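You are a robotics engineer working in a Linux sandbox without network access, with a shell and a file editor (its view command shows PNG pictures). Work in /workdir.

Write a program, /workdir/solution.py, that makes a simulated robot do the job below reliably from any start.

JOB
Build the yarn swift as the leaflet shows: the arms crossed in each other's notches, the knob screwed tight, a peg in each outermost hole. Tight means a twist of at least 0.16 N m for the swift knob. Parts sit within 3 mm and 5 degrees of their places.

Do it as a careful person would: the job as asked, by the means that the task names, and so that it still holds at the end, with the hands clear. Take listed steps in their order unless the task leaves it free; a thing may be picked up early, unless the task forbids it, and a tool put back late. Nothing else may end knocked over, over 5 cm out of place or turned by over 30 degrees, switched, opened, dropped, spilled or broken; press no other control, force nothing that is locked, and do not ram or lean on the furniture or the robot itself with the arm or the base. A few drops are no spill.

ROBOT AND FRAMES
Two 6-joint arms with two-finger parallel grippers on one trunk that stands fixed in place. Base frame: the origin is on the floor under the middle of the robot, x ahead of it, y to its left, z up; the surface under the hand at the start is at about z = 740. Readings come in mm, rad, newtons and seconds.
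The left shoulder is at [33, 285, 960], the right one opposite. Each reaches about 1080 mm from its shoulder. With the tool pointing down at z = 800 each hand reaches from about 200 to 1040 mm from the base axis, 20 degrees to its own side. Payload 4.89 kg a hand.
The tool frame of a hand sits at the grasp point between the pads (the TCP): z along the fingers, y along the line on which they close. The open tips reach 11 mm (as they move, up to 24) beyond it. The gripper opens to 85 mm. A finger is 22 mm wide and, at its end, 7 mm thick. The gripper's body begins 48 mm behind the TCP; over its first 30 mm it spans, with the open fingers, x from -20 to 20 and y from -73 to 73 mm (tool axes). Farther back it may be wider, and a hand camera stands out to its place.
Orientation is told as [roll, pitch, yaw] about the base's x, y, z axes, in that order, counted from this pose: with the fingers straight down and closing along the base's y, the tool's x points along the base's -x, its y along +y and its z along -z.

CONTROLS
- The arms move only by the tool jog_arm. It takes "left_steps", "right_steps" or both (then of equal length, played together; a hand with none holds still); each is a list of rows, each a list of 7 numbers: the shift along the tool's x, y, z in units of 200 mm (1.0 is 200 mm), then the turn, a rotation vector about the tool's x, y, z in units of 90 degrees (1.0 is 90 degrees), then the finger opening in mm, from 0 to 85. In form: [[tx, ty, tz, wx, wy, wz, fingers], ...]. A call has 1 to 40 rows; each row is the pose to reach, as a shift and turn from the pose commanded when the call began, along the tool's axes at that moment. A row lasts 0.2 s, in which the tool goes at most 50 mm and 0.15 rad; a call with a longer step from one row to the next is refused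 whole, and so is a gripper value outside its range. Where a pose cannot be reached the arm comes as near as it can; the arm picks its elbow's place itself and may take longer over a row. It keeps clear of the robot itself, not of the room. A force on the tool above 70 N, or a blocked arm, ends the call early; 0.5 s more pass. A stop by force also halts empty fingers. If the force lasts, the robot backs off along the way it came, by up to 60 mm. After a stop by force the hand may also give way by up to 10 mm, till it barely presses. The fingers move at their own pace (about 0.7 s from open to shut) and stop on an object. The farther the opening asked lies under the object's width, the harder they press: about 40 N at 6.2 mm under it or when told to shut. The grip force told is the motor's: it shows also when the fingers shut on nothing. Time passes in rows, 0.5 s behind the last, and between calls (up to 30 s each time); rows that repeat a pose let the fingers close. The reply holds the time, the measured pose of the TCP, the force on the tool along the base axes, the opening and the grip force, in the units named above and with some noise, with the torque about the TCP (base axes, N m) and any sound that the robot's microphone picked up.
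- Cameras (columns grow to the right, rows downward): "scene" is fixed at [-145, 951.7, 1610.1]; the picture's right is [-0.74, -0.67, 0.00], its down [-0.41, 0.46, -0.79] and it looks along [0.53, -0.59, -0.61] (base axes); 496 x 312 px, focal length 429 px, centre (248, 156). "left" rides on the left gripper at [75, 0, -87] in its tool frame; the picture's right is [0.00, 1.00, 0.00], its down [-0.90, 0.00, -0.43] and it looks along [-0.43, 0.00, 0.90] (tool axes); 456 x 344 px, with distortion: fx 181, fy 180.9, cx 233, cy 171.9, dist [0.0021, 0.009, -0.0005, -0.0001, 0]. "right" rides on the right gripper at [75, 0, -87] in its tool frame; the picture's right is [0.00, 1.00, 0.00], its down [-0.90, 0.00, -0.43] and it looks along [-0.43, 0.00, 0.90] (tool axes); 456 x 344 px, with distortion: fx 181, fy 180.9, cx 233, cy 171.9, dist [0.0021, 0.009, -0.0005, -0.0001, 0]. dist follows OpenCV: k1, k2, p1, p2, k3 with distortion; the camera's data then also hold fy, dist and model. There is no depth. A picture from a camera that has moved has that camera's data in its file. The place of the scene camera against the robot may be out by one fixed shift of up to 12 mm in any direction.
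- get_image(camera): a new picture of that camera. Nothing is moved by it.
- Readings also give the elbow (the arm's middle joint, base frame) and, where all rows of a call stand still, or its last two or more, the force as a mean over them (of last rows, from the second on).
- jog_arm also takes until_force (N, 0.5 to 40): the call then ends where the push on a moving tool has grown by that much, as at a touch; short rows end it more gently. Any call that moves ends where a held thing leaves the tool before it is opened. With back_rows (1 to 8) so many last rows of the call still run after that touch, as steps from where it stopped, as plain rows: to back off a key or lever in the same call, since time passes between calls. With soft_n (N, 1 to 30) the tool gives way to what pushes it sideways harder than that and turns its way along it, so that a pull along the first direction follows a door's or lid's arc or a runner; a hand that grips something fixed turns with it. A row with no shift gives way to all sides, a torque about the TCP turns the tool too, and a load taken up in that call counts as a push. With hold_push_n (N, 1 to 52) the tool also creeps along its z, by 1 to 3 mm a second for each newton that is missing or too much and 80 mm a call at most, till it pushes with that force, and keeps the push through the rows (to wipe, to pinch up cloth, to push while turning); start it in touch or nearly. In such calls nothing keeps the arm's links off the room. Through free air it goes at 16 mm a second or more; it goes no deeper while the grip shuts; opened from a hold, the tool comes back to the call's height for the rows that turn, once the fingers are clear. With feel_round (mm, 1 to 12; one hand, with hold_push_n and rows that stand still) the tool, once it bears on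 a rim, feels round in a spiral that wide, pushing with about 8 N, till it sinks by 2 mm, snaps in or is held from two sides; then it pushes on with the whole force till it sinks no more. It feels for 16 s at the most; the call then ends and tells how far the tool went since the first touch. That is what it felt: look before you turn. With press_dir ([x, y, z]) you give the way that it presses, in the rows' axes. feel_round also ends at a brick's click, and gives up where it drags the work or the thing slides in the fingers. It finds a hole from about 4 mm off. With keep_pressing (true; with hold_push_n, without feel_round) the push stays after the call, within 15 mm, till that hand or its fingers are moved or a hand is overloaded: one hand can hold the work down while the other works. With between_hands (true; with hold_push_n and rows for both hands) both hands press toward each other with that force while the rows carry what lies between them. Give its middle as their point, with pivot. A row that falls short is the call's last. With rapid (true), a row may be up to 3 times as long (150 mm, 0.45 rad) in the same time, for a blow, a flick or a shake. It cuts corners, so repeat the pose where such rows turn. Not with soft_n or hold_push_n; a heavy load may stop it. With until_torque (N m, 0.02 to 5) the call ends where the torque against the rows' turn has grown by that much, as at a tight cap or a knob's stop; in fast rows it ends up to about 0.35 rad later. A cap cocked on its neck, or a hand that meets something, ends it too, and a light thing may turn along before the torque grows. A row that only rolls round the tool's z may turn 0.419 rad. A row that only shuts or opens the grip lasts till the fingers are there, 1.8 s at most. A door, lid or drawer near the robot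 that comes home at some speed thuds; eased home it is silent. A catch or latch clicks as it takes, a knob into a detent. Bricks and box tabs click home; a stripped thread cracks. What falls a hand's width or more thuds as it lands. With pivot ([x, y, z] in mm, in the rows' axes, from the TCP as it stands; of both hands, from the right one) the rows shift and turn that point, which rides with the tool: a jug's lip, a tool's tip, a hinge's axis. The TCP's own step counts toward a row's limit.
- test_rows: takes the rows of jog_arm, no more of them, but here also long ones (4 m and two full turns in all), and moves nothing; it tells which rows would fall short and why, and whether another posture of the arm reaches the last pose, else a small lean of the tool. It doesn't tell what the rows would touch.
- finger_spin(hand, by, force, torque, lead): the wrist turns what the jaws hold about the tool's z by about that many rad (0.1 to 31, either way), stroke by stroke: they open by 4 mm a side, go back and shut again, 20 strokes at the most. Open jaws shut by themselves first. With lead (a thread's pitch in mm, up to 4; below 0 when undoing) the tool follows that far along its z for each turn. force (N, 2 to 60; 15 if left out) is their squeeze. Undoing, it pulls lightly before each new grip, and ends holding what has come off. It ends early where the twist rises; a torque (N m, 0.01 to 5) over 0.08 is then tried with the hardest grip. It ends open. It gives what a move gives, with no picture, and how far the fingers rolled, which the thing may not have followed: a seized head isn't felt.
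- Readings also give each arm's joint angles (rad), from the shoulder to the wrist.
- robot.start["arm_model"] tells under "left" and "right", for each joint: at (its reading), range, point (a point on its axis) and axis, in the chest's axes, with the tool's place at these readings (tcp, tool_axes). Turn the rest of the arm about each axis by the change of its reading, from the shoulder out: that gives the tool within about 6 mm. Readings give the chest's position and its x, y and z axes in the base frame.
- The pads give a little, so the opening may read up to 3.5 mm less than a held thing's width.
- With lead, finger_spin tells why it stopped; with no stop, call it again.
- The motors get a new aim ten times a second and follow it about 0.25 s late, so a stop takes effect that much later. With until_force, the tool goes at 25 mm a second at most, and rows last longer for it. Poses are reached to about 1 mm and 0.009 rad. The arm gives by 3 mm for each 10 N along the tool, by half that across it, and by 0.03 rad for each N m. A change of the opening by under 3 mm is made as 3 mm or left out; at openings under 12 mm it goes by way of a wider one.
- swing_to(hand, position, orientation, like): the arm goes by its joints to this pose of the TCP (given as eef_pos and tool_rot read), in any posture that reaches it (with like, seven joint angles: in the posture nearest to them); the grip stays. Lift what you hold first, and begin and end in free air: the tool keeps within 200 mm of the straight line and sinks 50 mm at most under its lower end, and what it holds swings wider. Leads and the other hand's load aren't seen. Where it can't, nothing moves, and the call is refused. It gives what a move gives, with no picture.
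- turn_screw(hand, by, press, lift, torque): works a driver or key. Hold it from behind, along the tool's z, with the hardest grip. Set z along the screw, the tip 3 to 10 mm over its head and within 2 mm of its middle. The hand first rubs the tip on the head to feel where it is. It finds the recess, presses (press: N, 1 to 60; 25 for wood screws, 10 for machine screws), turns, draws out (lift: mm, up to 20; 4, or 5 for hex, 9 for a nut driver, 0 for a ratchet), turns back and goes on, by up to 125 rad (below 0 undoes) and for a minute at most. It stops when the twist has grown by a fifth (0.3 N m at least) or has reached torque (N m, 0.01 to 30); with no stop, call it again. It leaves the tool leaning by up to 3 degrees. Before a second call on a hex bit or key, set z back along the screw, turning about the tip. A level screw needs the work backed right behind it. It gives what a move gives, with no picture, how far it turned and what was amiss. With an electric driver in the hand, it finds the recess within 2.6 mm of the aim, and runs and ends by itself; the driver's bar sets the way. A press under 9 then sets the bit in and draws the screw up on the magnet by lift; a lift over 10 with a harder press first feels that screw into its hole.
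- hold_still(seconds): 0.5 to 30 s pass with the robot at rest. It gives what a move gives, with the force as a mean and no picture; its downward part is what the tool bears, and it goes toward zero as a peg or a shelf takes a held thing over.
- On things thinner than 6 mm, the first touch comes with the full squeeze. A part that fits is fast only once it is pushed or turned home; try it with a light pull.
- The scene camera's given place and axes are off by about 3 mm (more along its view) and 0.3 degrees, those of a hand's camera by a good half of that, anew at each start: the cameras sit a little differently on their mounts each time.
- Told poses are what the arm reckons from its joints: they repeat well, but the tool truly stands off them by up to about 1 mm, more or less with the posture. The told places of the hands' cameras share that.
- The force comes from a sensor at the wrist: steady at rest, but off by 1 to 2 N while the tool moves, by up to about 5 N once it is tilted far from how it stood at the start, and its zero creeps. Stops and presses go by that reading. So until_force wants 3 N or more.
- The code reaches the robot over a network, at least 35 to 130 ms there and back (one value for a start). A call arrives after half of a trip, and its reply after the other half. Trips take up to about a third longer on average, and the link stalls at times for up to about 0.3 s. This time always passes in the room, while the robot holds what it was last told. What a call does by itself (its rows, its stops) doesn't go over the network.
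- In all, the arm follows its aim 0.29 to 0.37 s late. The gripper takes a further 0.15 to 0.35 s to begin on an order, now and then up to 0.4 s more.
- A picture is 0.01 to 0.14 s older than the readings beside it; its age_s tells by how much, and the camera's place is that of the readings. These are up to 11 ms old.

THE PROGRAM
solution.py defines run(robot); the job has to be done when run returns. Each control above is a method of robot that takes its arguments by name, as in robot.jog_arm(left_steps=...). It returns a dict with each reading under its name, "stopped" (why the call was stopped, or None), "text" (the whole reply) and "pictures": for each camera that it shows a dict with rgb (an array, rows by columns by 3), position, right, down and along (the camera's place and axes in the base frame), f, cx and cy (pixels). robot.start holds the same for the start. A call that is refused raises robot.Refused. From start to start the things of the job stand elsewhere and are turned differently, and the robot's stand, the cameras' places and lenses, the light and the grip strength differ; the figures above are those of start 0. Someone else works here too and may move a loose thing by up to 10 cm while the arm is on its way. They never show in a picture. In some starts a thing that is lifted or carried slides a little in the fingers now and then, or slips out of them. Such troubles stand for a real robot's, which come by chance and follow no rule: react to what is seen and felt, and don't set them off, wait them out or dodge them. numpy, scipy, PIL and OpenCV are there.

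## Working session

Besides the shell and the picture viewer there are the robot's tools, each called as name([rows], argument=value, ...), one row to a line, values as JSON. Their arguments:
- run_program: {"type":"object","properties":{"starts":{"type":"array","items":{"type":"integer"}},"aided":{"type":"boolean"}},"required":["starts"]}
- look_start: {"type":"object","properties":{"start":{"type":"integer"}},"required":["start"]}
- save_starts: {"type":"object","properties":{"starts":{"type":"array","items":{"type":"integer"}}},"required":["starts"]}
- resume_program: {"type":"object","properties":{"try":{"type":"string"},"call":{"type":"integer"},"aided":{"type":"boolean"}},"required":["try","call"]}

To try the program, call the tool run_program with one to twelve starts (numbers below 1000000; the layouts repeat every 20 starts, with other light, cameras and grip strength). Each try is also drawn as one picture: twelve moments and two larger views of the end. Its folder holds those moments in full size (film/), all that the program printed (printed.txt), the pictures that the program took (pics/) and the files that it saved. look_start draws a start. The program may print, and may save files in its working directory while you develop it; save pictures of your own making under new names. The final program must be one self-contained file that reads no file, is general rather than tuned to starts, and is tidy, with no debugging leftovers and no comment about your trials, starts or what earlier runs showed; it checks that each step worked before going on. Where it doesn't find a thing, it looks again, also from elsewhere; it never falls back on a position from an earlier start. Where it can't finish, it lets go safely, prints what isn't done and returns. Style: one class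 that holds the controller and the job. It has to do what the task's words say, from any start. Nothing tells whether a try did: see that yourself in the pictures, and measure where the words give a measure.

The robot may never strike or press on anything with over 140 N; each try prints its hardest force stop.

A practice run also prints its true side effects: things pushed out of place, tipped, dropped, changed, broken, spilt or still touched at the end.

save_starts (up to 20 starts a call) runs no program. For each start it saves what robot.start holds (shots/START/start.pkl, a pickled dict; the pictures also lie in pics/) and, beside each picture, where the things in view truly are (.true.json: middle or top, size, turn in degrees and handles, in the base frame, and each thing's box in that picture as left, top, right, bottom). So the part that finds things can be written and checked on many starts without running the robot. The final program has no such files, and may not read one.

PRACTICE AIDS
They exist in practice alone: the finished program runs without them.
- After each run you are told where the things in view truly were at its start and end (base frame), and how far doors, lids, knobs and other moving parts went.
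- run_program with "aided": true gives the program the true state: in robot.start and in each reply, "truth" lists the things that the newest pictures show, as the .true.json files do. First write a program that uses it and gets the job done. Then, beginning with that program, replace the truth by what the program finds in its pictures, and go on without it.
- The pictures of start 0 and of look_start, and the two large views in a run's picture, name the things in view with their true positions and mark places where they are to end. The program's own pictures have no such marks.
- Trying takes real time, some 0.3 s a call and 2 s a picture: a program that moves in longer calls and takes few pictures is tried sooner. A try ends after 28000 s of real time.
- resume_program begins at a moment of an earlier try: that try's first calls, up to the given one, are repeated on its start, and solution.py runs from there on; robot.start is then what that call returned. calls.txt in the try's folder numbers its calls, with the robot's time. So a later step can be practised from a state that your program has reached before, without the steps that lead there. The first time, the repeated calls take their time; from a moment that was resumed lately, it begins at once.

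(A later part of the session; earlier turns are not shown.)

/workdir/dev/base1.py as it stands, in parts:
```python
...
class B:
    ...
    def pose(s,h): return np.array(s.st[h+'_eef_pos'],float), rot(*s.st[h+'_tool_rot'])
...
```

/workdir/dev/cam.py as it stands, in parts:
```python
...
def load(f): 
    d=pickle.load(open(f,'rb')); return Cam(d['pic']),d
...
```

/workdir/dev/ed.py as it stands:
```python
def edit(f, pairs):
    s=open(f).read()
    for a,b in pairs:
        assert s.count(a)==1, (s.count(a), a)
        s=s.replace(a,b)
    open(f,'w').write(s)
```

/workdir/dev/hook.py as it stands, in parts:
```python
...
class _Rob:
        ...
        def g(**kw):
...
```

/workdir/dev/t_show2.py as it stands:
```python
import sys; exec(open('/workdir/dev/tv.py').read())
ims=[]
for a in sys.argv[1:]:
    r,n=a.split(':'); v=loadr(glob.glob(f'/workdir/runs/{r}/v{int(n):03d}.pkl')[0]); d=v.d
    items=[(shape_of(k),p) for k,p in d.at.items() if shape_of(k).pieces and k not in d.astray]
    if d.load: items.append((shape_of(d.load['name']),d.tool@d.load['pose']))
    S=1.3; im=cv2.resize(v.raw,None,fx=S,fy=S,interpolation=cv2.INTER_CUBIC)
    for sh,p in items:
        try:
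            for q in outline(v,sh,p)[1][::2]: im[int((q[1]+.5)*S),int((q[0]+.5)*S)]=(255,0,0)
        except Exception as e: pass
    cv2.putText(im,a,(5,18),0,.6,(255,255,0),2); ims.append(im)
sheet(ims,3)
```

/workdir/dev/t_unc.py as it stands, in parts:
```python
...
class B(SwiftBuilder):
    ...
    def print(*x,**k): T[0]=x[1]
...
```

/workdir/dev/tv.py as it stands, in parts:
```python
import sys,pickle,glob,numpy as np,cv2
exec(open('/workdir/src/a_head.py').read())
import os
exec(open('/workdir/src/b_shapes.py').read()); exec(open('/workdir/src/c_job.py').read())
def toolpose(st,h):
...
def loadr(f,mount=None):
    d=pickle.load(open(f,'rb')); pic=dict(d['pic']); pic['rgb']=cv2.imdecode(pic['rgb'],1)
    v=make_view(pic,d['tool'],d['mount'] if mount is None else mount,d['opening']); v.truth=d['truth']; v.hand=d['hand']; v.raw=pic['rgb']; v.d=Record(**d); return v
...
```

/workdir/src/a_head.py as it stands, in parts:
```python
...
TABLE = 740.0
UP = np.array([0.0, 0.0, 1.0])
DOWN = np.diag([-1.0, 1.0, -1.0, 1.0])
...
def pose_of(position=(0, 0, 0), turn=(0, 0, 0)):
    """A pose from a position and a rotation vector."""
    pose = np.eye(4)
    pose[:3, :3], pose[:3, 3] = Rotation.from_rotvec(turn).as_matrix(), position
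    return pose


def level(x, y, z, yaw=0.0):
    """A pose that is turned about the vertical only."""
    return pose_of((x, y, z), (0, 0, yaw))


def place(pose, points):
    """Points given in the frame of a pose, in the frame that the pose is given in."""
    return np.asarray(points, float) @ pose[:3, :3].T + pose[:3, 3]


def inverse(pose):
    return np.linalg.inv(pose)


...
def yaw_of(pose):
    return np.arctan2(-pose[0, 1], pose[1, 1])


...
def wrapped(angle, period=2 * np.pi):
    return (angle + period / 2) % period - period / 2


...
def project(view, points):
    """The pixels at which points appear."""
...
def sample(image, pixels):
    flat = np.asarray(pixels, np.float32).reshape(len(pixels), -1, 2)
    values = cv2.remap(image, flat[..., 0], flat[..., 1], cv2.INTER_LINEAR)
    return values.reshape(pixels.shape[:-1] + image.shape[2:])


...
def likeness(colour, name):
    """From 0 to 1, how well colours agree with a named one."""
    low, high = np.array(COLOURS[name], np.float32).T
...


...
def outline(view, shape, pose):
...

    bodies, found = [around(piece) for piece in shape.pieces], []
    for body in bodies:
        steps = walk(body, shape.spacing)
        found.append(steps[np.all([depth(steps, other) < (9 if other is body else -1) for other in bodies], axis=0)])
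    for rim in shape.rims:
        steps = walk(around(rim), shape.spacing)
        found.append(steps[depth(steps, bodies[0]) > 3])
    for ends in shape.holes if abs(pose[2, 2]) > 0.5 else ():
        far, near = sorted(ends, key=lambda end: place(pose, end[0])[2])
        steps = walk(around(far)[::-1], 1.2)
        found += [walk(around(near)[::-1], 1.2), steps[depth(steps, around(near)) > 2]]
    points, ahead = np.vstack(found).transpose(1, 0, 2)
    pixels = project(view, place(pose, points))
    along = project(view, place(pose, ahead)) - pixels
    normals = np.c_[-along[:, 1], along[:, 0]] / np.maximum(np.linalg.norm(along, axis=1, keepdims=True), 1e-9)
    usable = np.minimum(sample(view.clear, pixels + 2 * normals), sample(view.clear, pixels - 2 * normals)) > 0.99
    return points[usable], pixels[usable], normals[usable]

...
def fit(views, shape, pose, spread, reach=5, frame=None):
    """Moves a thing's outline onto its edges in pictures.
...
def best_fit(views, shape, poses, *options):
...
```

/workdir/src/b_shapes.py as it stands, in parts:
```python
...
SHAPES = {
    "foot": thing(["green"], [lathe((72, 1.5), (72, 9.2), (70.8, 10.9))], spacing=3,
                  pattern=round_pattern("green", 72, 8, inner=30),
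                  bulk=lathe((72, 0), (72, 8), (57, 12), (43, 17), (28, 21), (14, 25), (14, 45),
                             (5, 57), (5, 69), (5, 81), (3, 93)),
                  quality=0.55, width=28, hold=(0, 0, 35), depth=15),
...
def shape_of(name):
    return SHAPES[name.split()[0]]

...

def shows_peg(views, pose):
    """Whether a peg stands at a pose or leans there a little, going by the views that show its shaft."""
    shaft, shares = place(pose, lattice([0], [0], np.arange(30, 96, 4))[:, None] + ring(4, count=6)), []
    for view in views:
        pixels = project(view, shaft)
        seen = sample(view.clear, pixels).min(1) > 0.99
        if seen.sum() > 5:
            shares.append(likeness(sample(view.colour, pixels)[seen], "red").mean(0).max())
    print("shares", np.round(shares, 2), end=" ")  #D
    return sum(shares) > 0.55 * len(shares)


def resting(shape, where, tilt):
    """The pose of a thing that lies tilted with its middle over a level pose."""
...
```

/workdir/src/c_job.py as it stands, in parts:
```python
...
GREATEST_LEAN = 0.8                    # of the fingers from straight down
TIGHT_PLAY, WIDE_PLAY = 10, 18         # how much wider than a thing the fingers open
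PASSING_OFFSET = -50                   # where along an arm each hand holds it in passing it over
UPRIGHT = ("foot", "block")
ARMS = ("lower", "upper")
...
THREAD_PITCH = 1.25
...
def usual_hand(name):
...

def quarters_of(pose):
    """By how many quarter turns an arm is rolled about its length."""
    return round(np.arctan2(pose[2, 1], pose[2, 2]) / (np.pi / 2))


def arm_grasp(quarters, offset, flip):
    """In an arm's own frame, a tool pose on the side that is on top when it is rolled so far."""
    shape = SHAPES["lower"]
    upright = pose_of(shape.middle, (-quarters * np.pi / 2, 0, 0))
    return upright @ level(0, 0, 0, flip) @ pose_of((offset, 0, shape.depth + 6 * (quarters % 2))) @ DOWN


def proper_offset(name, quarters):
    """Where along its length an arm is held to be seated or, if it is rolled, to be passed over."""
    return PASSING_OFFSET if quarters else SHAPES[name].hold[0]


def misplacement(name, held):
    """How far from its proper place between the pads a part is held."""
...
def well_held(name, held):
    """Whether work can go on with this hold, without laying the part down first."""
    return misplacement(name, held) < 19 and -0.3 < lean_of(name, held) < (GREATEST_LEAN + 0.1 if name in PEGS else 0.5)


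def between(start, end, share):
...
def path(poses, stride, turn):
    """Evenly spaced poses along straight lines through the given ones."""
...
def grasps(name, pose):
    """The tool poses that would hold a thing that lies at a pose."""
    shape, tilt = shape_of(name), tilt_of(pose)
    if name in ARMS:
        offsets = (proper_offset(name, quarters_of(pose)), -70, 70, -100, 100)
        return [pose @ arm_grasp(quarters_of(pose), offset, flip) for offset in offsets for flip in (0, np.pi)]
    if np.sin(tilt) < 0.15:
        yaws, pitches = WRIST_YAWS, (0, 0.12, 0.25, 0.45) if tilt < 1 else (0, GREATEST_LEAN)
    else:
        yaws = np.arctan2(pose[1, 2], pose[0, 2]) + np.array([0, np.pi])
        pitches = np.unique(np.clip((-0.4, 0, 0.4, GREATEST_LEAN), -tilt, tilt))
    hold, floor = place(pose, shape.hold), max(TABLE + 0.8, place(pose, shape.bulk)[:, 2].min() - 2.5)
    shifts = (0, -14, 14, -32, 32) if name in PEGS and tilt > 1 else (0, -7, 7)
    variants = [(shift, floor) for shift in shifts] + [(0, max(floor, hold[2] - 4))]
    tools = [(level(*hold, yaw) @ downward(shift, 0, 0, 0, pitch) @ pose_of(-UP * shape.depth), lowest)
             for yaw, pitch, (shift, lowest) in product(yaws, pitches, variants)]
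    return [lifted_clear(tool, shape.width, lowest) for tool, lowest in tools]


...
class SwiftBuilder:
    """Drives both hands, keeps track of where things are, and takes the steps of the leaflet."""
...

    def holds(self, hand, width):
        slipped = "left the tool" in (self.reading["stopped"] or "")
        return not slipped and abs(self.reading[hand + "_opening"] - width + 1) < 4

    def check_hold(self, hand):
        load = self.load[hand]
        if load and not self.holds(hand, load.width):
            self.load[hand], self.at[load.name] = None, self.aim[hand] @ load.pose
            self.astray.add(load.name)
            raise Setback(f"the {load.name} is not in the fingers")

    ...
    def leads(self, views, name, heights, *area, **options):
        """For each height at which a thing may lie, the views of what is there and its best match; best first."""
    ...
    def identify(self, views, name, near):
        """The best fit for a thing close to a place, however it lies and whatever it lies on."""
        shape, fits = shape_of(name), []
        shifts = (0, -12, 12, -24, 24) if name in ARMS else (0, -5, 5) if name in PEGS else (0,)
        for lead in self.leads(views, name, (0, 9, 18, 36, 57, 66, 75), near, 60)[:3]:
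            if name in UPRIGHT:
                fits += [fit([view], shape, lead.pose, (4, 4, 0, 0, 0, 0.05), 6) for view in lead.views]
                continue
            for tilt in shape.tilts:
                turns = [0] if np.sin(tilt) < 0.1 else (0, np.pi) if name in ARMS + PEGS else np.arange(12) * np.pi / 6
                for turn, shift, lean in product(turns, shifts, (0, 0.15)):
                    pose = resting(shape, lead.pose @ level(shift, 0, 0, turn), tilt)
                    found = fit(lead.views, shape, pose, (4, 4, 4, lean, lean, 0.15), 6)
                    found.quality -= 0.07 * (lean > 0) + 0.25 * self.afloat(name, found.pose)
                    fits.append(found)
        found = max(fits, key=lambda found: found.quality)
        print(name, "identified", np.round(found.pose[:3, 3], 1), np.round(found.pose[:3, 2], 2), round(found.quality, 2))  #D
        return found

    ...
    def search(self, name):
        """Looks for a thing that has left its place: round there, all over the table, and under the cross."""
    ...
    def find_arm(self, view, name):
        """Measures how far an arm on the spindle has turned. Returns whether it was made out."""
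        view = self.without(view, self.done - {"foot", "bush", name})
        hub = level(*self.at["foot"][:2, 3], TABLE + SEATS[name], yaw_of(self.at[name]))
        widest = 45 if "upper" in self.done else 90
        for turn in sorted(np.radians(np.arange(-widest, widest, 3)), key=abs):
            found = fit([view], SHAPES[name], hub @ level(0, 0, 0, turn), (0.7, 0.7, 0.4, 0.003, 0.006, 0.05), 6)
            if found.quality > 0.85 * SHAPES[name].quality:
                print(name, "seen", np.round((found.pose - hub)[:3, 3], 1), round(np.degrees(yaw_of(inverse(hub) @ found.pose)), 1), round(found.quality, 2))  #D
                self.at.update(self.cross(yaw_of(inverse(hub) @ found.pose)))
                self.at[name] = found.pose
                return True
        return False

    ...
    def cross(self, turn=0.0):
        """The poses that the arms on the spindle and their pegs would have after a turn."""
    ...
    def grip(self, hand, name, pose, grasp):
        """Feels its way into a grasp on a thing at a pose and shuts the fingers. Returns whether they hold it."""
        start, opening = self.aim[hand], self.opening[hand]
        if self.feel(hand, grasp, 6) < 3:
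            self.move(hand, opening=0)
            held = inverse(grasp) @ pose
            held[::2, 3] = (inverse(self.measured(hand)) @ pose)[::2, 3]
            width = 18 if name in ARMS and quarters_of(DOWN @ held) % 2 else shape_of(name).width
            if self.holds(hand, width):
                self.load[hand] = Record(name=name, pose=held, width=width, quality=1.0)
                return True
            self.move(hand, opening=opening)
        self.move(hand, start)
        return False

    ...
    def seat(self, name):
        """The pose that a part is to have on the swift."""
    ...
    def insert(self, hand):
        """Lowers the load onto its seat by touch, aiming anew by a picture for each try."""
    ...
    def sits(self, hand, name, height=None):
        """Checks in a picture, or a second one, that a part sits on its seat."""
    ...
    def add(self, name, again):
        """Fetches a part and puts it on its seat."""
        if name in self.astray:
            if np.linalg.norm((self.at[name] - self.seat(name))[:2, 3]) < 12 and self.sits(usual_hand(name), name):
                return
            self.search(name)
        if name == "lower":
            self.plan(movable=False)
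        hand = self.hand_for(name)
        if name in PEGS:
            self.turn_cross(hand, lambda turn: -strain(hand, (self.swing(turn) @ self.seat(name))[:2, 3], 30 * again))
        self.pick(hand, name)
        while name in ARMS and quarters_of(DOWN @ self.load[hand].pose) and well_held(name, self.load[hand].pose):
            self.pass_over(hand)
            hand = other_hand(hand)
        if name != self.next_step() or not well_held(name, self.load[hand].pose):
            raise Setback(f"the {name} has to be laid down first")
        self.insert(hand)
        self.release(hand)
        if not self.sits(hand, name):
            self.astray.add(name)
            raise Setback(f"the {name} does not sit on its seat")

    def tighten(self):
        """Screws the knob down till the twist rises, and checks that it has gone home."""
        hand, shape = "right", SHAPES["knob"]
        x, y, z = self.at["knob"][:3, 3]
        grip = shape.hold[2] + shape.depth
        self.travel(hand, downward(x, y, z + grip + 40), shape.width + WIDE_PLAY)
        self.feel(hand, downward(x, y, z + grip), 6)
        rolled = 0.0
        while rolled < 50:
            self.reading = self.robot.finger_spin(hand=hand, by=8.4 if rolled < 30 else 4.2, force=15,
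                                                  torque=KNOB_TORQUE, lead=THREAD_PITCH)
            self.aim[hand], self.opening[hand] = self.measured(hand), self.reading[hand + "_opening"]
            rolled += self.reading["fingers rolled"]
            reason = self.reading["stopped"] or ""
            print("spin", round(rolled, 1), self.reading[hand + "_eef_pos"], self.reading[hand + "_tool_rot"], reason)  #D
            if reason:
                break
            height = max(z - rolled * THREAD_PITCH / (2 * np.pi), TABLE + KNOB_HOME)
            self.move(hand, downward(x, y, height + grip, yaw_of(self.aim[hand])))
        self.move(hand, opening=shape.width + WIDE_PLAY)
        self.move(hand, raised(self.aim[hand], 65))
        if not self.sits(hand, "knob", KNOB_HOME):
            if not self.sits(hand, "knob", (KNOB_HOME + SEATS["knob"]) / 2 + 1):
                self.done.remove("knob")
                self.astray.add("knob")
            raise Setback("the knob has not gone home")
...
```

```bash
cd /workdir && sed -n 54,62p runs/032_start145/log.txt | cut -c1-200; python3 dev/t_show2.py 032_start145:37 032_start145:38 032_start145:42 032_start149:50 032_start149:51 032_start149:53 032_start151:49 032_start151:51 032_start151:57 032_start166:52 032_start166:56 032_start166:58
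```

```text
grasp [539.  75. 839.] -0.77 0.0 25.6 v43lc204 upper measured [570.4  30.  821. ] 0.5
v44lc208 v45lc212 lower seen [ 0.3  0.2 -0.1] 0.0 0.82
stage near upper searched [587.  33. 812.] 0.76
v46lc216 v47lc220 v48lc224 upper identified [571.6  34.1 821. ] [0.69 0.71 0.11] 0.71
grasp [539.  76. 839.] -0.77 -0.0 26.7 v49lc228 upper measured [569.8  30.4 821. ] 0.47
v50lc232 v51lc236 lower seen [ 0.2  0.2 -0.1] -0.0 0.82
stage near upper searched [587.  34. 812.] 0.75
v52lc240 v53lc244 v54lc248 upper identified [586.9  43.8 823.5] [-0.69 -0.71 -0.11] 0.71
grasp [542.  73. 839.] -0.77 -0.0 22.6 v55lc252 upper measured [581.5  45.8 822.5] 0.29
```

View /workdir/dev/a.png

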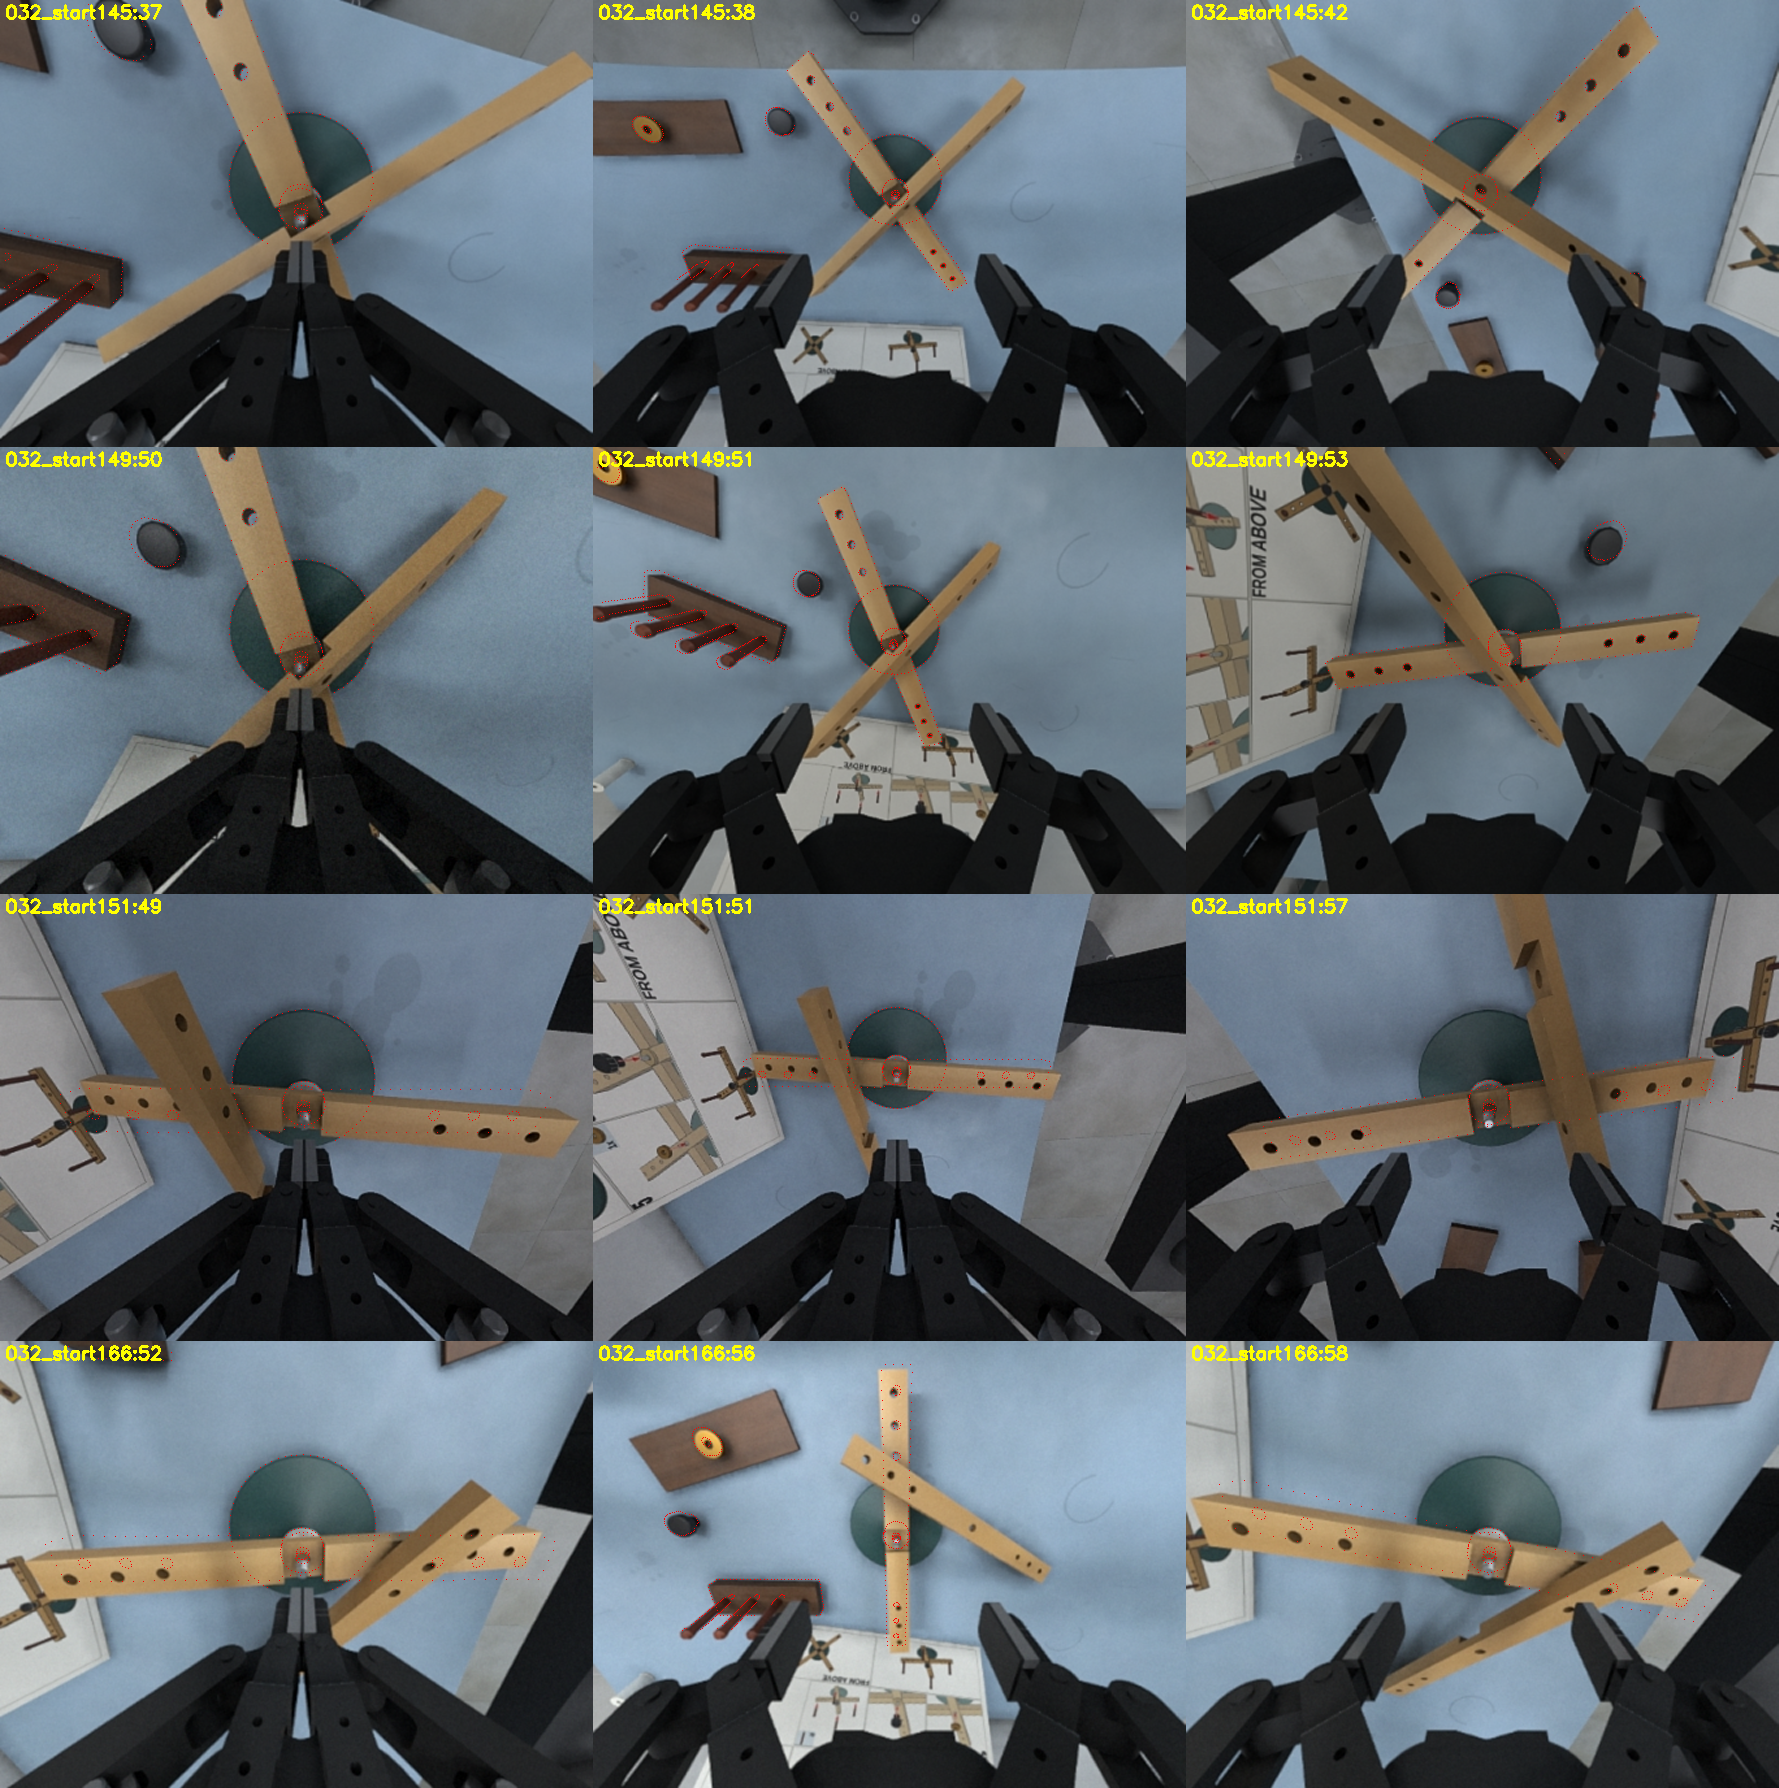

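```bash
cd /workdir && cp src/c_job.py dev/c_job_032.py && cp src/a_head.py dev/a_head_032.py && cp src/b_shapes.py dev/b_shapes_032.py && python3 - <<'EOF'
import sys; sys.path.insert(0,'/workdir/dev')
from ed import edit
edit('/workdir/src/a_head.py',[
('''    for ends in shape.holes if abs(pose[2, 2]) > 0.5 else ():
        far, near = sorted(ends, key=lambda end: place(pose, end[0])[2])
''','''    sight = place(inverse(pose), eye) - shape.middle
    for ends in shape.holes if abs(pose[2, 2]) > 0.5 and abs(sight[2]) > 0.4 * np.hypot(*sight[1:]) else ():
        far, near = ends if sight[2] > 0 else ends[::-1]
'''),
])
edit('/workdir/src/b_shapes.py',[
('''def shows_peg(views, pose):
''','''def trace_arm(views, rough):
    """The middle line of an arm that may lean on something, from a level guess, as a pose with x along it.

    Draws ever closer guesses, keeping those with wood along them and none beside or beyond them.
    """
    woods = [view.clear * (2 * likeness(view.colour, "beech") - 1) for view in views]
    marks = np.r_[np.linspace(-174, 174, 15), -190, 190][:, None]
    mean, spread = np.array([*rough[:2, 3], TABLE + 50, 0, yaw_of(rough)]), np.array([35, 35, 30, 0.25, 0.15])
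    draws = np.random.default_rng(0).standard_normal((3000, 5))
    for _ in range(10):
        guesses, scores = mean + spread * draws, 0
        along = Rotation.from_euler("yz", guesses[:, 3:]).apply((1, 0, 0))[:, None]
        line = guesses[:, None, :3] + marks * along
        for view, wood in zip(views, woods):
            across = np.cross(along, line - view.camera[:3, 3])
            across *= 21 / np.linalg.norm(across, axis=-1, keepdims=True)
            on, left, right = (sample(wood, project(view, line + side * across)) for side in (0, -1, 1))
            scores += on[:, :-2].sum(1) + 2 * (on[:, [0, -3]] - on[:, -2:]).sum(1) - (left + right).sum(1) / 2
        best = guesses[np.argsort(scores)[-60:]]
        mean, spread = best.mean(0), 1.3 * best.std(0)
    return level(*mean[:3], mean[4]) @ pose_of(turn=(0, mean[3], 0))


def shows_peg(views, pose):
'''),
])
edit('/workdir/src/c_job.py',[
('''        for lead in self.leads(views, name, (0, 9, 18, 36, 57, 66, 75), near, 60)[:3]:
            if name in UPRIGHT:''','''        leads = self.leads(views, name, (0, 9, 18, 36, 57, 66, 75), near, 60)[:3]
        if name in ARMS:
            line = trace_arm(leads[0].views, leads[0].pose)
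            for roll in np.arange(16) * np.pi / 8:
                found = Record(pose=line @ pose_of(turn=(roll, 0, 0)) @ pose_of(-shape.middle))
                for _ in range(2):
                    frame = found.pose @ pose_of(shape.middle)
                    found = fit(leads[0].views, shape, found.pose, (4, 4, 4, 0.2, 0.03, 0.03), 6, frame)
                found.quality -= 0.07
                fits.append(found)
        for lead in leads:
            if name in UPRIGHT:'''),
('''                for turn, shift, lean in product(turns, shifts, (0, 0.15)):
''','''                for turn, shift, lean in product(turns, shifts, (0,) if name in ARMS else (0, 0.15)):
'''),
('''        found = max(fits, key=lambda found: found.quality)
        print(name, "identified"''','''        found = max(fits, key=lambda found: found.quality)
        self.fits = fits  #D
        print(name, "identified"'''),
('''        for turn in sorted(np.radians(np.arange(-widest, widest, 3)), key=abs):
            found = fit([view], SHAPES[name], hub @ level(0, 0, 0, turn), (0.7, 0.7, 0.4, 0.003, 0.006, 0.05), 6)
            if found.quality > 0.85 * SHAPES[name].quality:
''','''        tips, spread, least = (0,), (0.7, 0.7, 0.4, 0.003, 0.006, 0.05), 0.71
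        if "upper" in self.astray:    # it may have fallen on this arm, tipping it and hiding some of it
            tips, spread, least = (0, -0.1, 0.1), (1, 1, 3, 0.05, 0.05, 0.05), 0.62
        for turn in sorted(np.radians(np.arange(-widest, widest, 3)), key=abs):
            poses = [hub @ level(0, 0, 0, turn) @ pose_of(turn=(0, tip, 0)) for tip in tips]
            found = best_fit([view], SHAPES[name], poses, spread, 6)
            if found.quality > least:
'''),
])
EOF
cat > dev/t_arm.py <<'EOF'
import sys,re,time,io,contextlib; exec(open('/workdir/dev/tv.py').read())
ims=[]
for f in sorted(sum((glob.glob(f'/workdir/runs/{p}*/log.txt') for p in sys.argv[1:]),[])):
    d=os.path.dirname(f); near=None; seen=[]
    for l in open(f):
        m=re.search(r'(lower|upper) searched \w* ?\[\s*(\S+)\s+(\S+)\s',l)
        if m: near=np.array([float(m.group(2)),float(m.group(3))])
        m=re.search(r'(lower|upper) identified \[\s*(\S+)\s+(\S+)\s+(\S+?)\s*\] .* (\S+)$',l)
        if m and near is not None:
            ns=re.findall(r'v(\d+)[lr]c',l)
            if not ns or any(np.linalg.norm(near-s)<8 for s in seen) or len(seen)>3: continue
            seen.append(near); name=m.group(1)
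            V=[loadr(f'{d}/v{int(n):03d}.pkl') for n in ns[-3:]]; D=V[0].d
            if not hasattr(D,'table'): continue
            b=SwiftBuilder.__new__(SwiftBuilder); b.at=dict(D.at); b.astray=set(D.astray); b.done=set(D.done); b.table=D.table; b.wall=1100
            if 'peg 0' in b.at: b.at['peg 4']=b.at.pop('peg 0')
            t=time.time(); o=io.StringIO()
            with contextlib.redirect_stdout(o):
                if 'lower' in b.done: b.find_arm(loadr(f'{d}/v{int(ns[-3:][0])-1:03d}.pkl'),'lower')
                F=b.identify(V,name,near)
            mid=place(F.pose,SHAPES[name].middle); T=[t_ for v in V for t_ in v.truth or [] if t_['name']=='swift arm']
            e=min((np.linalg.norm(mid-t_['centre']) for t_ in T),default=-1)
            flip=max((g.quality for g in b.fits if g.pose[:3,2]@F.pose[:3,2]<-.7),default=0)
            ls=re.search(r'seen .* (\S+ \S+)\n',o.getvalue())
            print(d[14:],name[0],'old',m.group(5),f'new {F.quality:.2f} flip {flip:.2f} err {e:.1f} z {mid[2]-740:.0f} slope {F.pose[2,0]:.2f} roll {np.degrees(np.arctan2(F.pose[2,1],F.pose[2,2])):.0f} {time.time()-t:.0f}s',ls.group(1) if ls else '',flush=True)
EOF
(python3 dev/t_arm.py 032 031 > dev/o1.txt 2>&1 &) ; timeout 560 python3 dev/t_arm.py 02 > dev/o2.txt 2>&1; sleep 20; cat dev/o1.txt dev/o2.txt
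```

```text
031_start141 l old 0.88 new 0.87 flip 0.81 err 0.6 z 9 slope 0.00 roll -0 11s 
031_start154 l old 0.82 new 0.82 flip 0.75 err 0.8 z 8 slope 0.00 roll -180 10s 
031_start154 l old 0.77 new 0.78 flip 0.75 err 0.8 z 8 slope -0.00 roll 1 11s 
031_start158 l old 0.82 new 0.82 flip 0.76 err -1.0 z 9 slope 0.00 roll 0 11s 
032_start144 l old 0.96 new 0.96 flip 0.89 err 0.7 z 9 slope -0.00 roll 0 11s 
032_start144 u old 0.79 new 0.85 flip 0.76 err 0.1 z 9 slope -0.00 roll 3 11s -0.0 0.91
032_start145 l old 0.83 new 0.83 flip 0.77 err 0.9 z 9 slope 0.00 roll 0 11s 
032_start145 u old 0.72 new 0.89 flip 0.69 err 0.7 z 85 slope -0.12 roll 58 10s -0.0 0.9
032_start146 l old 0.82 new 0.82 flip 0.77 err -1.0 z 9 slope 0.00 roll 0 11s 
032_start146 u old 0.85 new 0.88 flip 0.79 err 0.4 z 9 slope 0.00 roll -3 11s -0.0 0.97
032_start147 l old 0.98 new 0.98 flip 0.91 err -1.0 z 9 slope -0.00 roll 0 11s 
032_start147 u old 0.97 new 0.97 flip 0.88 err 1.3 z 16 slope 0.00 roll 90 10s -0.2 0.99
032_start147 u old 0.85 new 0.85 flip 0.79 err 1.4 z 9 slope -0.00 roll -0 11s -0.0 0.95
032_start148 l old 0.85 new 0.85 flip 0.78 err 0.4 z 9 slope 0.00 roll 0 10s 
032_start148 u old 0.84 new 0.84 flip 0.78 err 0.3 z 9 slope -0.00 roll -0 10s -0.1 0.84
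032_start149 l old 0.83 new 0.83 flip 0.76 err 0.9 z 9 slope -0.00 roll 180 10s 
032_start149 l old 0.98 new 0.98 flip 0.90 err 0.4 z 9 slope -0.00 roll 0 10s 
032_start149 u old 0.29 new 0.82 flip 0.80 err 1.2 z 82 slope -0.37 roll 50 10s -0.1 0.78
032_start149 u old 0.44 new 0.88 flip 0.87 err 0.6 z 83 slope -0.37 roll 50 9s 0.0 0.81
032_start150 l old 0.83 new 0.83 flip 0.77 err 0.7 z 9 slope -0.00 roll 3 10s 
032_start150 u old 0.78 new 0.78 flip 0.73 err 1.9 z 10 slope 0.00 roll -9 10s -0.3 0.98
032_start151 l old 0.87 new 0.87 flip 0.81 err 0.7 z 9 slope 0.00 roll 0 10s 
032_start151 l old 0.91 new 0.91 flip 0.85 err 0.3 z 9 slope -0.00 roll -0 10s 
032_start160 l old 0.85 new 0.85 flip 0.80 err -1.0 z 9 slope 0.00 roll -0 10s 
032_start160 u old 0.8 new 0.91 flip 0.84 err 1.0 z 58 slope -0.26 roll -10 10s -0.8 0.88
032_start162 l old 0.81 new 0.81 flip 0.75 err -1.0 z 9 slope -0.00 roll -0 11s 
032_start162 u old 0.83 new 0.84 flip 0.77 err 0.5 z 9 slope -0.00 roll 0 11s -0.1 0.91
032_start166 l old 0.85 new 0.84 flip 0.78 err -1.0 z 29 slope 0.02 roll 102 11s 
032_start166 l old 0.81 new 0.81 flip 0.75 err -1.0 z 9 slope 0.00 roll 0 11s 
032_start178 l old 0.87 new 0.87 flip 0.82 err -1.0 z 9 slope -0.00 roll -178 11s 
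032_start178 l old 0.98 new 0.98 flip 0.92 err -1.0 z 9 slope -0.00 roll 0 11s 
032_start178 u old 0.83 new 0.84 flip 0.77 err 0.6 z 9 slope -0.00 roll -5 11s -0.2 0.88
022_start80 l old 0.8 new 0.83 flip 0.76 err -1.0 z 9 slope -0.00 roll -5 10s 
022_start82 l old 0.88 new 0.88 flip 0.82 err -1.0 z 9 slope 0.00 roll -0 11s 
022_start82 u old 0.82 new 0.82 flip 0.75 err 0.2 z 9 slope -0.00 roll -0 11s -0.0 0.96
022_start83 l old 0.86 new 0.86 flip 0.80 err 0.6 z 9 slope -0.00 roll -0 11s 
022_start83 l old 0.85 new 0.87 flip 0.81 err 0.3 z 9 slope -0.00 roll -1 11s 
022_start83 u old 0.9 new 0.90 flip 0.83 err 0.4 z 9 slope -0.00 roll -0 11s 0.1 0.98
022_start84 l old 0.74 new 0.87 flip 0.79 err 0.5 z 9 slope -0.00 roll -178 11s 
022_start85 l old 0.81 new 0.81 flip 0.75 err 1.4 z 9 slope 0.00 roll -0 11s 
022_start85 u old 0.82 new 0.82 flip 0.75 err 0.9 z 9 slope -0.00 roll -0 11s 0.0 0.87
022_start86 l old 0.82 new 0.82 flip 0.76 err -1.0 z 9 slope 0.00 roll -6 11s 
022_start86 u old 0.83 new 0.83 flip 0.77 err 0.6 z 9 slope -0.00 roll -0 11s -0.0 0.85
022_start87 l old 0.92 new 0.93 flip 0.86 err -1.0 z 9 slope -0.00 roll 0 10s 
022_start88 l old 0.87 new 0.87 flip 0.81 err 0.8 z 9 slope 0.00 roll -0 11s 
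022_start89 l old 0.78 new 0.85 flip 0.78 err 1.2 z 9 slope -0.00 roll 175 10s 
022_start90 l old 0.82 new 0.82 flip 0.75 err 0.6 z 9 slope 0.00 roll -0 10s 
022_start98 l old 0.87 new 0.86 flip 0.80 err -1.0 z 9 slope -0.00 roll -6 10s 
022_start98 u old 0.92 new 0.11 flip 0.10 err 97.6 z 69 slope 0.00 roll 180 10s -16.2 0.93
022_start99 l old 0.81 new 0.81 flip 0.75 err -1.0 z 9 slope -0.00 roll -0 10s 
022_start99 u old 0.88 new 0.86 flip 0.78 err 0.7 z 39 slope -0.14 roll 13 10s -4.1 0.86
023_start80 l old 0.83 new 0.83 flip 0.77 err -1.0 z 9 slope 0.00 roll 0 10s 
023_start80 u old 0.84 new 0.83 flip 0.77 err 0.4 z 9 slope -0.00 roll -6 10s -0.0 0.92
023_start84 l old 0.79 new 0.89 flip 0.83 err 0.5 z 9 slope 0.00 roll 175 10s 
023_start84 l old 0.77 new 0.77 flip 0.75 err 0.9 z 8 slope 0.00 roll -0 10s 
023_start84 u old 0.82 new 0.82 flip 0.77 err 0.9 z 8 slope -0.00 roll -0 10s -0.2 1.0
023_start85 l old 0.81 new 0.82 flip 0.75 err 1.0 z 9 slope 0.00 roll -2 10s 
023_start85 u old 0.8 new 0.80 flip 0.73 err 0.7 z 9 slope -0.00 roll 0 11s 0.1 0.83
023_start85 u old 0.8 new 0.80 flip 0.75 err 0.9 z 9 slope -0.00 roll 0 11s -0.1 0.94
023_start89 l old 0.84 new 0.84 flip 0.78 err 0.7 z 9 slope 0.00 roll -0 11s 
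023_start89 l old 0.78 new 0.78 flip 0.74 err 0.7 z 9 slope -0.00 roll 1 11s 
023_start89 u old 0.83 new 0.82 flip 0.76 err 0.8 z 9 slope -0.00 roll 0 11s -0.1 0.86
023_start90 l old 0.87 new 0.87 flip 0.80 err 1.2 z 9 slope 0.00 roll 180 11s 
023_start90 l old 0.9 new 0.90 flip 0.84 err 1.0 z 9 slope 0.00 roll -0 11s 
023_start90 u old 0.89 new 0.89 flip 0.83 err 1.2 z 9 slope 0.00 roll -0 11s -0.0 0.91
023_start98 l old 0.87 new 0.87 flip 0.81 err -1.0 z 9 slope -0.00 roll -5 10s 
023_start98 u old 0.87 new 0.87 flip 0.80 err 0.7 z 9 slope -0.00 roll -0 10s 0.0 0.94
024_start102 l old 0.83 new 0.83 flip 0.77 err -1.0 z 9 slope -0.00 roll 0 10s 
025_start115 l old 0.86 new 0.86 flip 0.80 err 0.7 z 9 slope -0.00 roll 0 10s 
025_start72 u old 0.8 new 0.80 flip 0.75 err 0.7 z 9 slope -0.00 roll -9 10s 
025_start78 u old 0.83 new 0.83 flip 0.77 err 0.3 z 9 slope -0.00 roll 0 11s 
029_start115 l old 0.83 new 0.83 flip 0.77 err 1.0 z 9 slope -0.00 roll 0 11s 
029_start67 u old 0.82 new 0.81 flip 0.75 err -1.0 z 9 slope -0.00 roll -0 11s -0.3 0.94
```

```bash
cd /workdir && python3 - <<'EOF'
import sys; sys.path.insert(0,'/workdir/dev')
from ed import edit
edit('/workdir/src/b_shapes.py',[
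('''def trace_arm(views, rough):
''','''def quarters_of(pose):
    """By how many quarter turns an arm is rolled about its length."""
    return round(np.arctan2(pose[2, 1], pose[2, 2]) / (np.pi / 2))


def skew_of(pose):
    """How far an arm is rolled beyond the nearest quarter turn."""
    return wrapped(np.arctan2(pose[2, 1], pose[2, 2]), np.pi / 2)


def rolled(pose, angle):
    """An arm's pose after a roll about its middle line."""
    middle = SHAPES["lower"].middle
    return pose @ pose_of(middle, (angle, 0, 0)) @ pose_of(-middle)


def trace_arm(views, rough):
'''),
('''def shows_peg(views, pose):
''','''def fit_arm(views, shape, rough):
    """The best fit for an arm that may lean and may be rolled by any angle."""
    line, fits = trace_arm(views, rough) @ pose_of(-shape.middle), []
    for roll in np.arange(16) * np.pi / 8:
        found = Record(pose=rolled(line, roll))
        for _ in range(2):
            found = fit(views, shape, found.pose, (4, 4, 4, 0.2, 0.03, 0.03), 6, found.pose @ pose_of(shape.middle))
        fits.append(found)
    found = max(fits, key=lambda found: found.quality)
    x, y, z = place(found.pose, shape.middle)
    quarters = quarters_of(found.pose)
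    if z < TABLE + 12 + 6 * (quarters % 2):
        yaw = np.arctan2(found.pose[1, 0], found.pose[0, 0])
        found.pose = resting(shape, level(x, y, TABLE, yaw), quarters * np.pi / 2)
    return found


def shows_peg(views, pose):
'''),
])
edit('/workdir/src/c_job.py',[
('''def quarters_of(pose):
    """By how many quarter turns an arm is rolled about its length."""
    return round(np.arctan2(pose[2, 1], pose[2, 2]) / (np.pi / 2))


''',''),
('''            line = trace_arm(leads[0].views, leads[0].pose)
            for roll in np.arange(16) * np.pi / 8:
                found = Record(pose=line @ pose_of(turn=(roll, 0, 0)) @ pose_of(-shape.middle))
                for _ in range(2):
                    frame = found.pose @ pose_of(shape.middle)
                    found = fit(leads[0].views, shape, found.pose, (4, 4, 4, 0.2, 0.03, 0.03), 6, frame)
                found.quality -= 0.07
                fits.append(found)
''','''            fits.append(fit_arm(leads[0].views, shape, leads[0].pose))
            fits[0].quality -= 0.03
'''),
('''    """Whether work can go on with this hold, without laying the part down first."""
    return misplacement''','''    """Whether work can go on with this hold, without laying the part down first."""
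    if name in ARMS and abs(skew_of(DOWN @ held)) > SLIGHT_SKEW:
        return False
    return misplacement'''),
('''TIGHT_PLAY, WIDE_PLAY = 10, 18 ''','''SLIGHT_SKEW = 0.3                      # a roll of an arm that the closing fingers put right
TIGHT_PLAY, WIDE_PLAY = 10, 18 '''),
('''        offsets = (proper_offset(name, quarters_of(pose)), -70, 70, -100, 100)
        return [pose @ arm_grasp(quarters_of(pose), offset, flip) for offset in offsets for flip in (0, np.pi)]
''','''        quarters, skew = quarters_of(pose), skew_of(pose)
        square, deeper = rolled(pose, -skew), pose_of(UP * 13 * abs(skew))
        return [square @ arm_grasp(quarters, offset, flip) @ deeper
                for offset in (proper_offset(name, quarters), -70, 70, -100, 100) for flip in (0, np.pi)]
'''),
('''    def holds(self, hand, width):
        slipped = "left the tool" in (self.reading["stopped"] or "")
        return not slipped and abs(self.reading[hand + "_opening"] - width + 1) < 4
''','''    def holds(self, hand, name):
        """Whether the fingers stand as far apart as a thing is wide; an arm may be held at any roll."""
        least, most = (18, 35) if name in ARMS else 2 * [shape_of(name).width]
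        slipped = "left the tool" in (self.reading["stopped"] or "")
        return not slipped and least - 5 < self.reading[hand + "_opening"] < most + 3
'''),
('''not self.holds(hand, load.width):''','''not self.holds(hand, load.name):'''),
('''            width = 18 if name in ARMS and quarters_of(DOWN @ held) % 2 else shape_of(name).width
            if self.holds(hand, width):
                self.load[hand] = Record(name=name, pose=held, width=width, quality=1.0)
''','''            if name in ARMS and abs(skew_of(DOWN @ held)) <= SLIGHT_SKEW:
                held = rolled(held, -skew_of(DOWN @ held))
            if self.holds(hand, name):
                self.load[hand] = Record(name=name, pose=held, width=self.reading[hand + "_opening"] + 1, quality=1.0)
'''),
('''            if np.linalg.norm((self.at[name] - self.seat(name))[:2, 3]) < 12 and self.sits(usual_hand(name), name):
                return
''','''            over_seat = np.linalg.norm((self.at[name] - self.seat(name))[:2, 3]) < 12
            if over_seat and name != "upper" and self.sits(usual_hand(name), name):
                return
'''),
('''        rolled = 0.0
        while rolled < 50:
            self.reading = self.robot.finger_spin(hand=hand, by=8.4 if rolled < 30 else 4.2, force=15,''','''        spun = 0.0
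        while spun < 50:
            self.reading = self.robot.finger_spin(hand=hand, by=8.4 if spun < 30 else 4.2, force=15,'''),
('''            rolled += self.reading["fingers rolled"]''','''            spun += self.reading["fingers rolled"]'''),
('''round(rolled, 1)''','''round(spun, 1)'''),
('''z - rolled * THREAD_PITCH''','''z - spun * THREAD_PITCH'''),
])
EOF
grep -n "rolled" src/c_job.py | cut -c1-140; sed -i 's/flip=max(.*/flip=0/' dev/t_arm.py
(python3 dev/t_arm.py 032 > dev/o1.txt 2>&1 &) ; timeout 560 python3 dev/t_arm.py 022 031 > dev/o2.txt 2>&1; sleep 30; cat dev/o1.txt dev/o2.txt | sed 's/flip 0.00 //; s/^0//; s/_start/:/' | awk '{printf "%s\n",$0}' | cut -c1-80; grep -n -B8 "upper identified" runs/022_start98/log.txt | cut -c1-160 | head -14
```

```text
104:    """In an arm's own frame, a tool pose on the side that is on top when it is rolled so far."""
111:    """Where along its length an arm is held to be seated or, if it is rolled, to be passed over."""
175:        square, deeper = rolled(pose, -skew), pose_of(UP * 13 * abs(skew))
776:                held = rolled(held, -skew_of(DOWN @ held))
808:        """Hands a rolled arm to the other hand, which takes it a quarter turn nearer to upright."""
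1077:            spun += self.reading["fingers rolled"]
32:144 l old 0.96 new 0.96 err 0.7 z 9 slope -0.00 roll 0 10s 
32:144 u old 0.79 new 0.89 err 0.1 z 9 slope 0.00 roll 0 10s -0.0 0.91
32:145 l old 0.83 new 0.83 err 0.9 z 9 slope 0.00 roll 0 10s 
32:145 u old 0.72 new 0.93 err 0.7 z 85 slope -0.12 roll 58 10s -0.0 0.9
32:146 l old 0.82 new 0.85 err -1.0 z 9 slope 0.00 roll 0 11s 
32:146 u old 0.85 new 0.92 err 0.2 z 9 slope 0.00 roll 0 10s -0.0 0.97
32:147 l old 0.98 new 0.98 err -1.0 z 9 slope -0.00 roll 0 11s 
32:147 u old 0.97 new 0.97 err 1.3 z 16 slope 0.00 roll 90 10s -0.2 0.99
32:147 u old 0.85 new 0.88 err 1.7 z 9 slope 0.00 roll 0 11s -0.0 0.95
32:148 l old 0.85 new 0.85 err 0.4 z 9 slope 0.00 roll 0 11s 
32:148 u old 0.84 new 0.85 err 0.2 z 9 slope 0.00 roll 0 11s -0.1 0.84
32:149 l old 0.83 new 0.86 err 0.6 z 9 slope 0.00 roll 180 10s 
32:149 l old 0.98 new 0.98 err 0.4 z 9 slope -0.00 roll 0 11s 
32:149 u old 0.29 new 0.86 err 1.2 z 82 slope -0.37 roll 50 10s -0.1 0.78
32:149 u old 0.44 new 0.92 err 0.6 z 83 slope -0.37 roll 50 10s 0.0 0.81
32:150 l old 0.83 new 0.87 err 0.7 z 9 slope 0.00 roll 0 10s 
32:150 u old 0.78 new 0.82 err 1.8 z 9 slope 0.00 roll 0 10s -0.3 0.98
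32:151 l old 0.87 new 0.87 err 0.7 z 9 slope 0.00 roll 0 10s 
32:151 l old 0.91 new 0.91 err 0.3 z 9 slope -0.00 roll -0 11s 
32:160 l old 0.85 new 0.85 err -1.0 z 9 slope 0.00 roll -0 11s 
32:160 u old 0.8 new 0.95 err 1.0 z 58 slope -0.26 roll -10 11s -0.8 0.88
32:162 l old 0.81 new 0.84 err -1.0 z 9 slope 0.00 roll 0 11s 
32:162 u old 0.83 new 0.84 err 0.5 z 9 slope -0.00 roll 0 11s -0.1 0.91
32:166 l old 0.85 new 0.88 err -1.0 z 29 slope 0.02 roll 102 10s 
32:166 l old 0.81 new 0.81 err -1.0 z 9 slope 0.00 roll 0 10s 
22:80 l old 0.8 new 0.87 err -1.0 z 9 slope 0.00 roll 0 10s 
22:82 l old 0.88 new 0.88 err -1.0 z 9 slope 0.00 roll -0 10s 
22:82 u old 0.82 new 0.82 err 0.2 z 9 slope -0.00 roll -0 11s -0.0 0.96
22:83 l old 0.86 new 0.86 err 0.6 z 9 slope -0.00 roll -0 11s 
22:83 l old 0.85 new 0.91 err 0.3 z 9 slope 0.00 roll 0 11s 
22:83 u old 0.9 new 0.90 err 0.4 z 9 slope -0.00 roll -0 11s 0.1 0.98
22:84 l old 0.74 new 0.91 err 0.2 z 9 slope 0.00 roll -180 11s 
22:85 l old 0.81 new 0.81 err 1.4 z 9 slope 0.00 roll -0 11s 
22:85 u old 0.82 new 0.83 err 1.2 z 9 slope 0.00 roll 0 11s 0.0 0.87
22:86 l old 0.82 new 0.86 err -1.0 z 9 slope 0.00 roll 0 11s 
22:86 u old 0.83 new 0.84 err 0.7 z 9 slope 0.00 roll 0 11s -0.0 0.85
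22:87 l old 0.92 new 0.95 err -1.0 z 9 slope 0.00 roll 0 10s 
22:88 l old 0.87 new 0.87 err 0.8 z 9 slope 0.00 roll -0 11s 
22:89 l old 0.78 new 0.89 err 1.2 z 9 slope 0.00 roll 180 10s 
22:90 l old 0.82 new 0.82 err 0.6 z 9 slope 0.00 roll -0 11s 
22:98 l old 0.87 new 0.90 err -1.0 z 9 slope 0.00 roll 0 10s 
22:98 u old 0.92 new 0.11 err 97.6 z 69 slope 0.00 roll 180 9s -16.2 0.93
22:99 l old 0.81 new 0.81 err -1.0 z 9 slope -0.00 roll -0 10s 
22:99 u old 0.88 new 0.90 err 0.7 z 39 slope -0.14 roll 13 10s -4.1 0.86
31:141 l old 0.88 new 0.87 err 0.6 z 9 slope 0.00 roll -0 10s 
31:154 l old 0.82 new 0.82 err 0.8 z 8 slope 0.00 roll -180 11s 
31:154 l old 0.77 new 0.82 err 0.2 z 9 slope 0.00 roll 0 11s 
31:158 l old 0.82 new 0.84 err -1.0 z 9 slope 0.00 roll 0 11s 
34-lower sits [ 0.4 -0.1  0.3] 0.2 0.94
35--- upper t 178.3 call 142
36-v30lc147 upper measured [537.2 331.8 740. ] 1.0
37-v31lc150 upper measured [537.5 332.2 739.9] 0.98
38-  DROP upper 8 16
39-SETBACK upper the upper is not in the fingers
40--- upper t 194.8 call 157
41-v32rc163 v33rc167 upper searched near [ 653. -109.  812.] 0.79
42:v34rc171 v35rc175 v36rc179 upper identified [ 657.5 -108.3  797.6] [-0. -0.  1.] 0.92
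```

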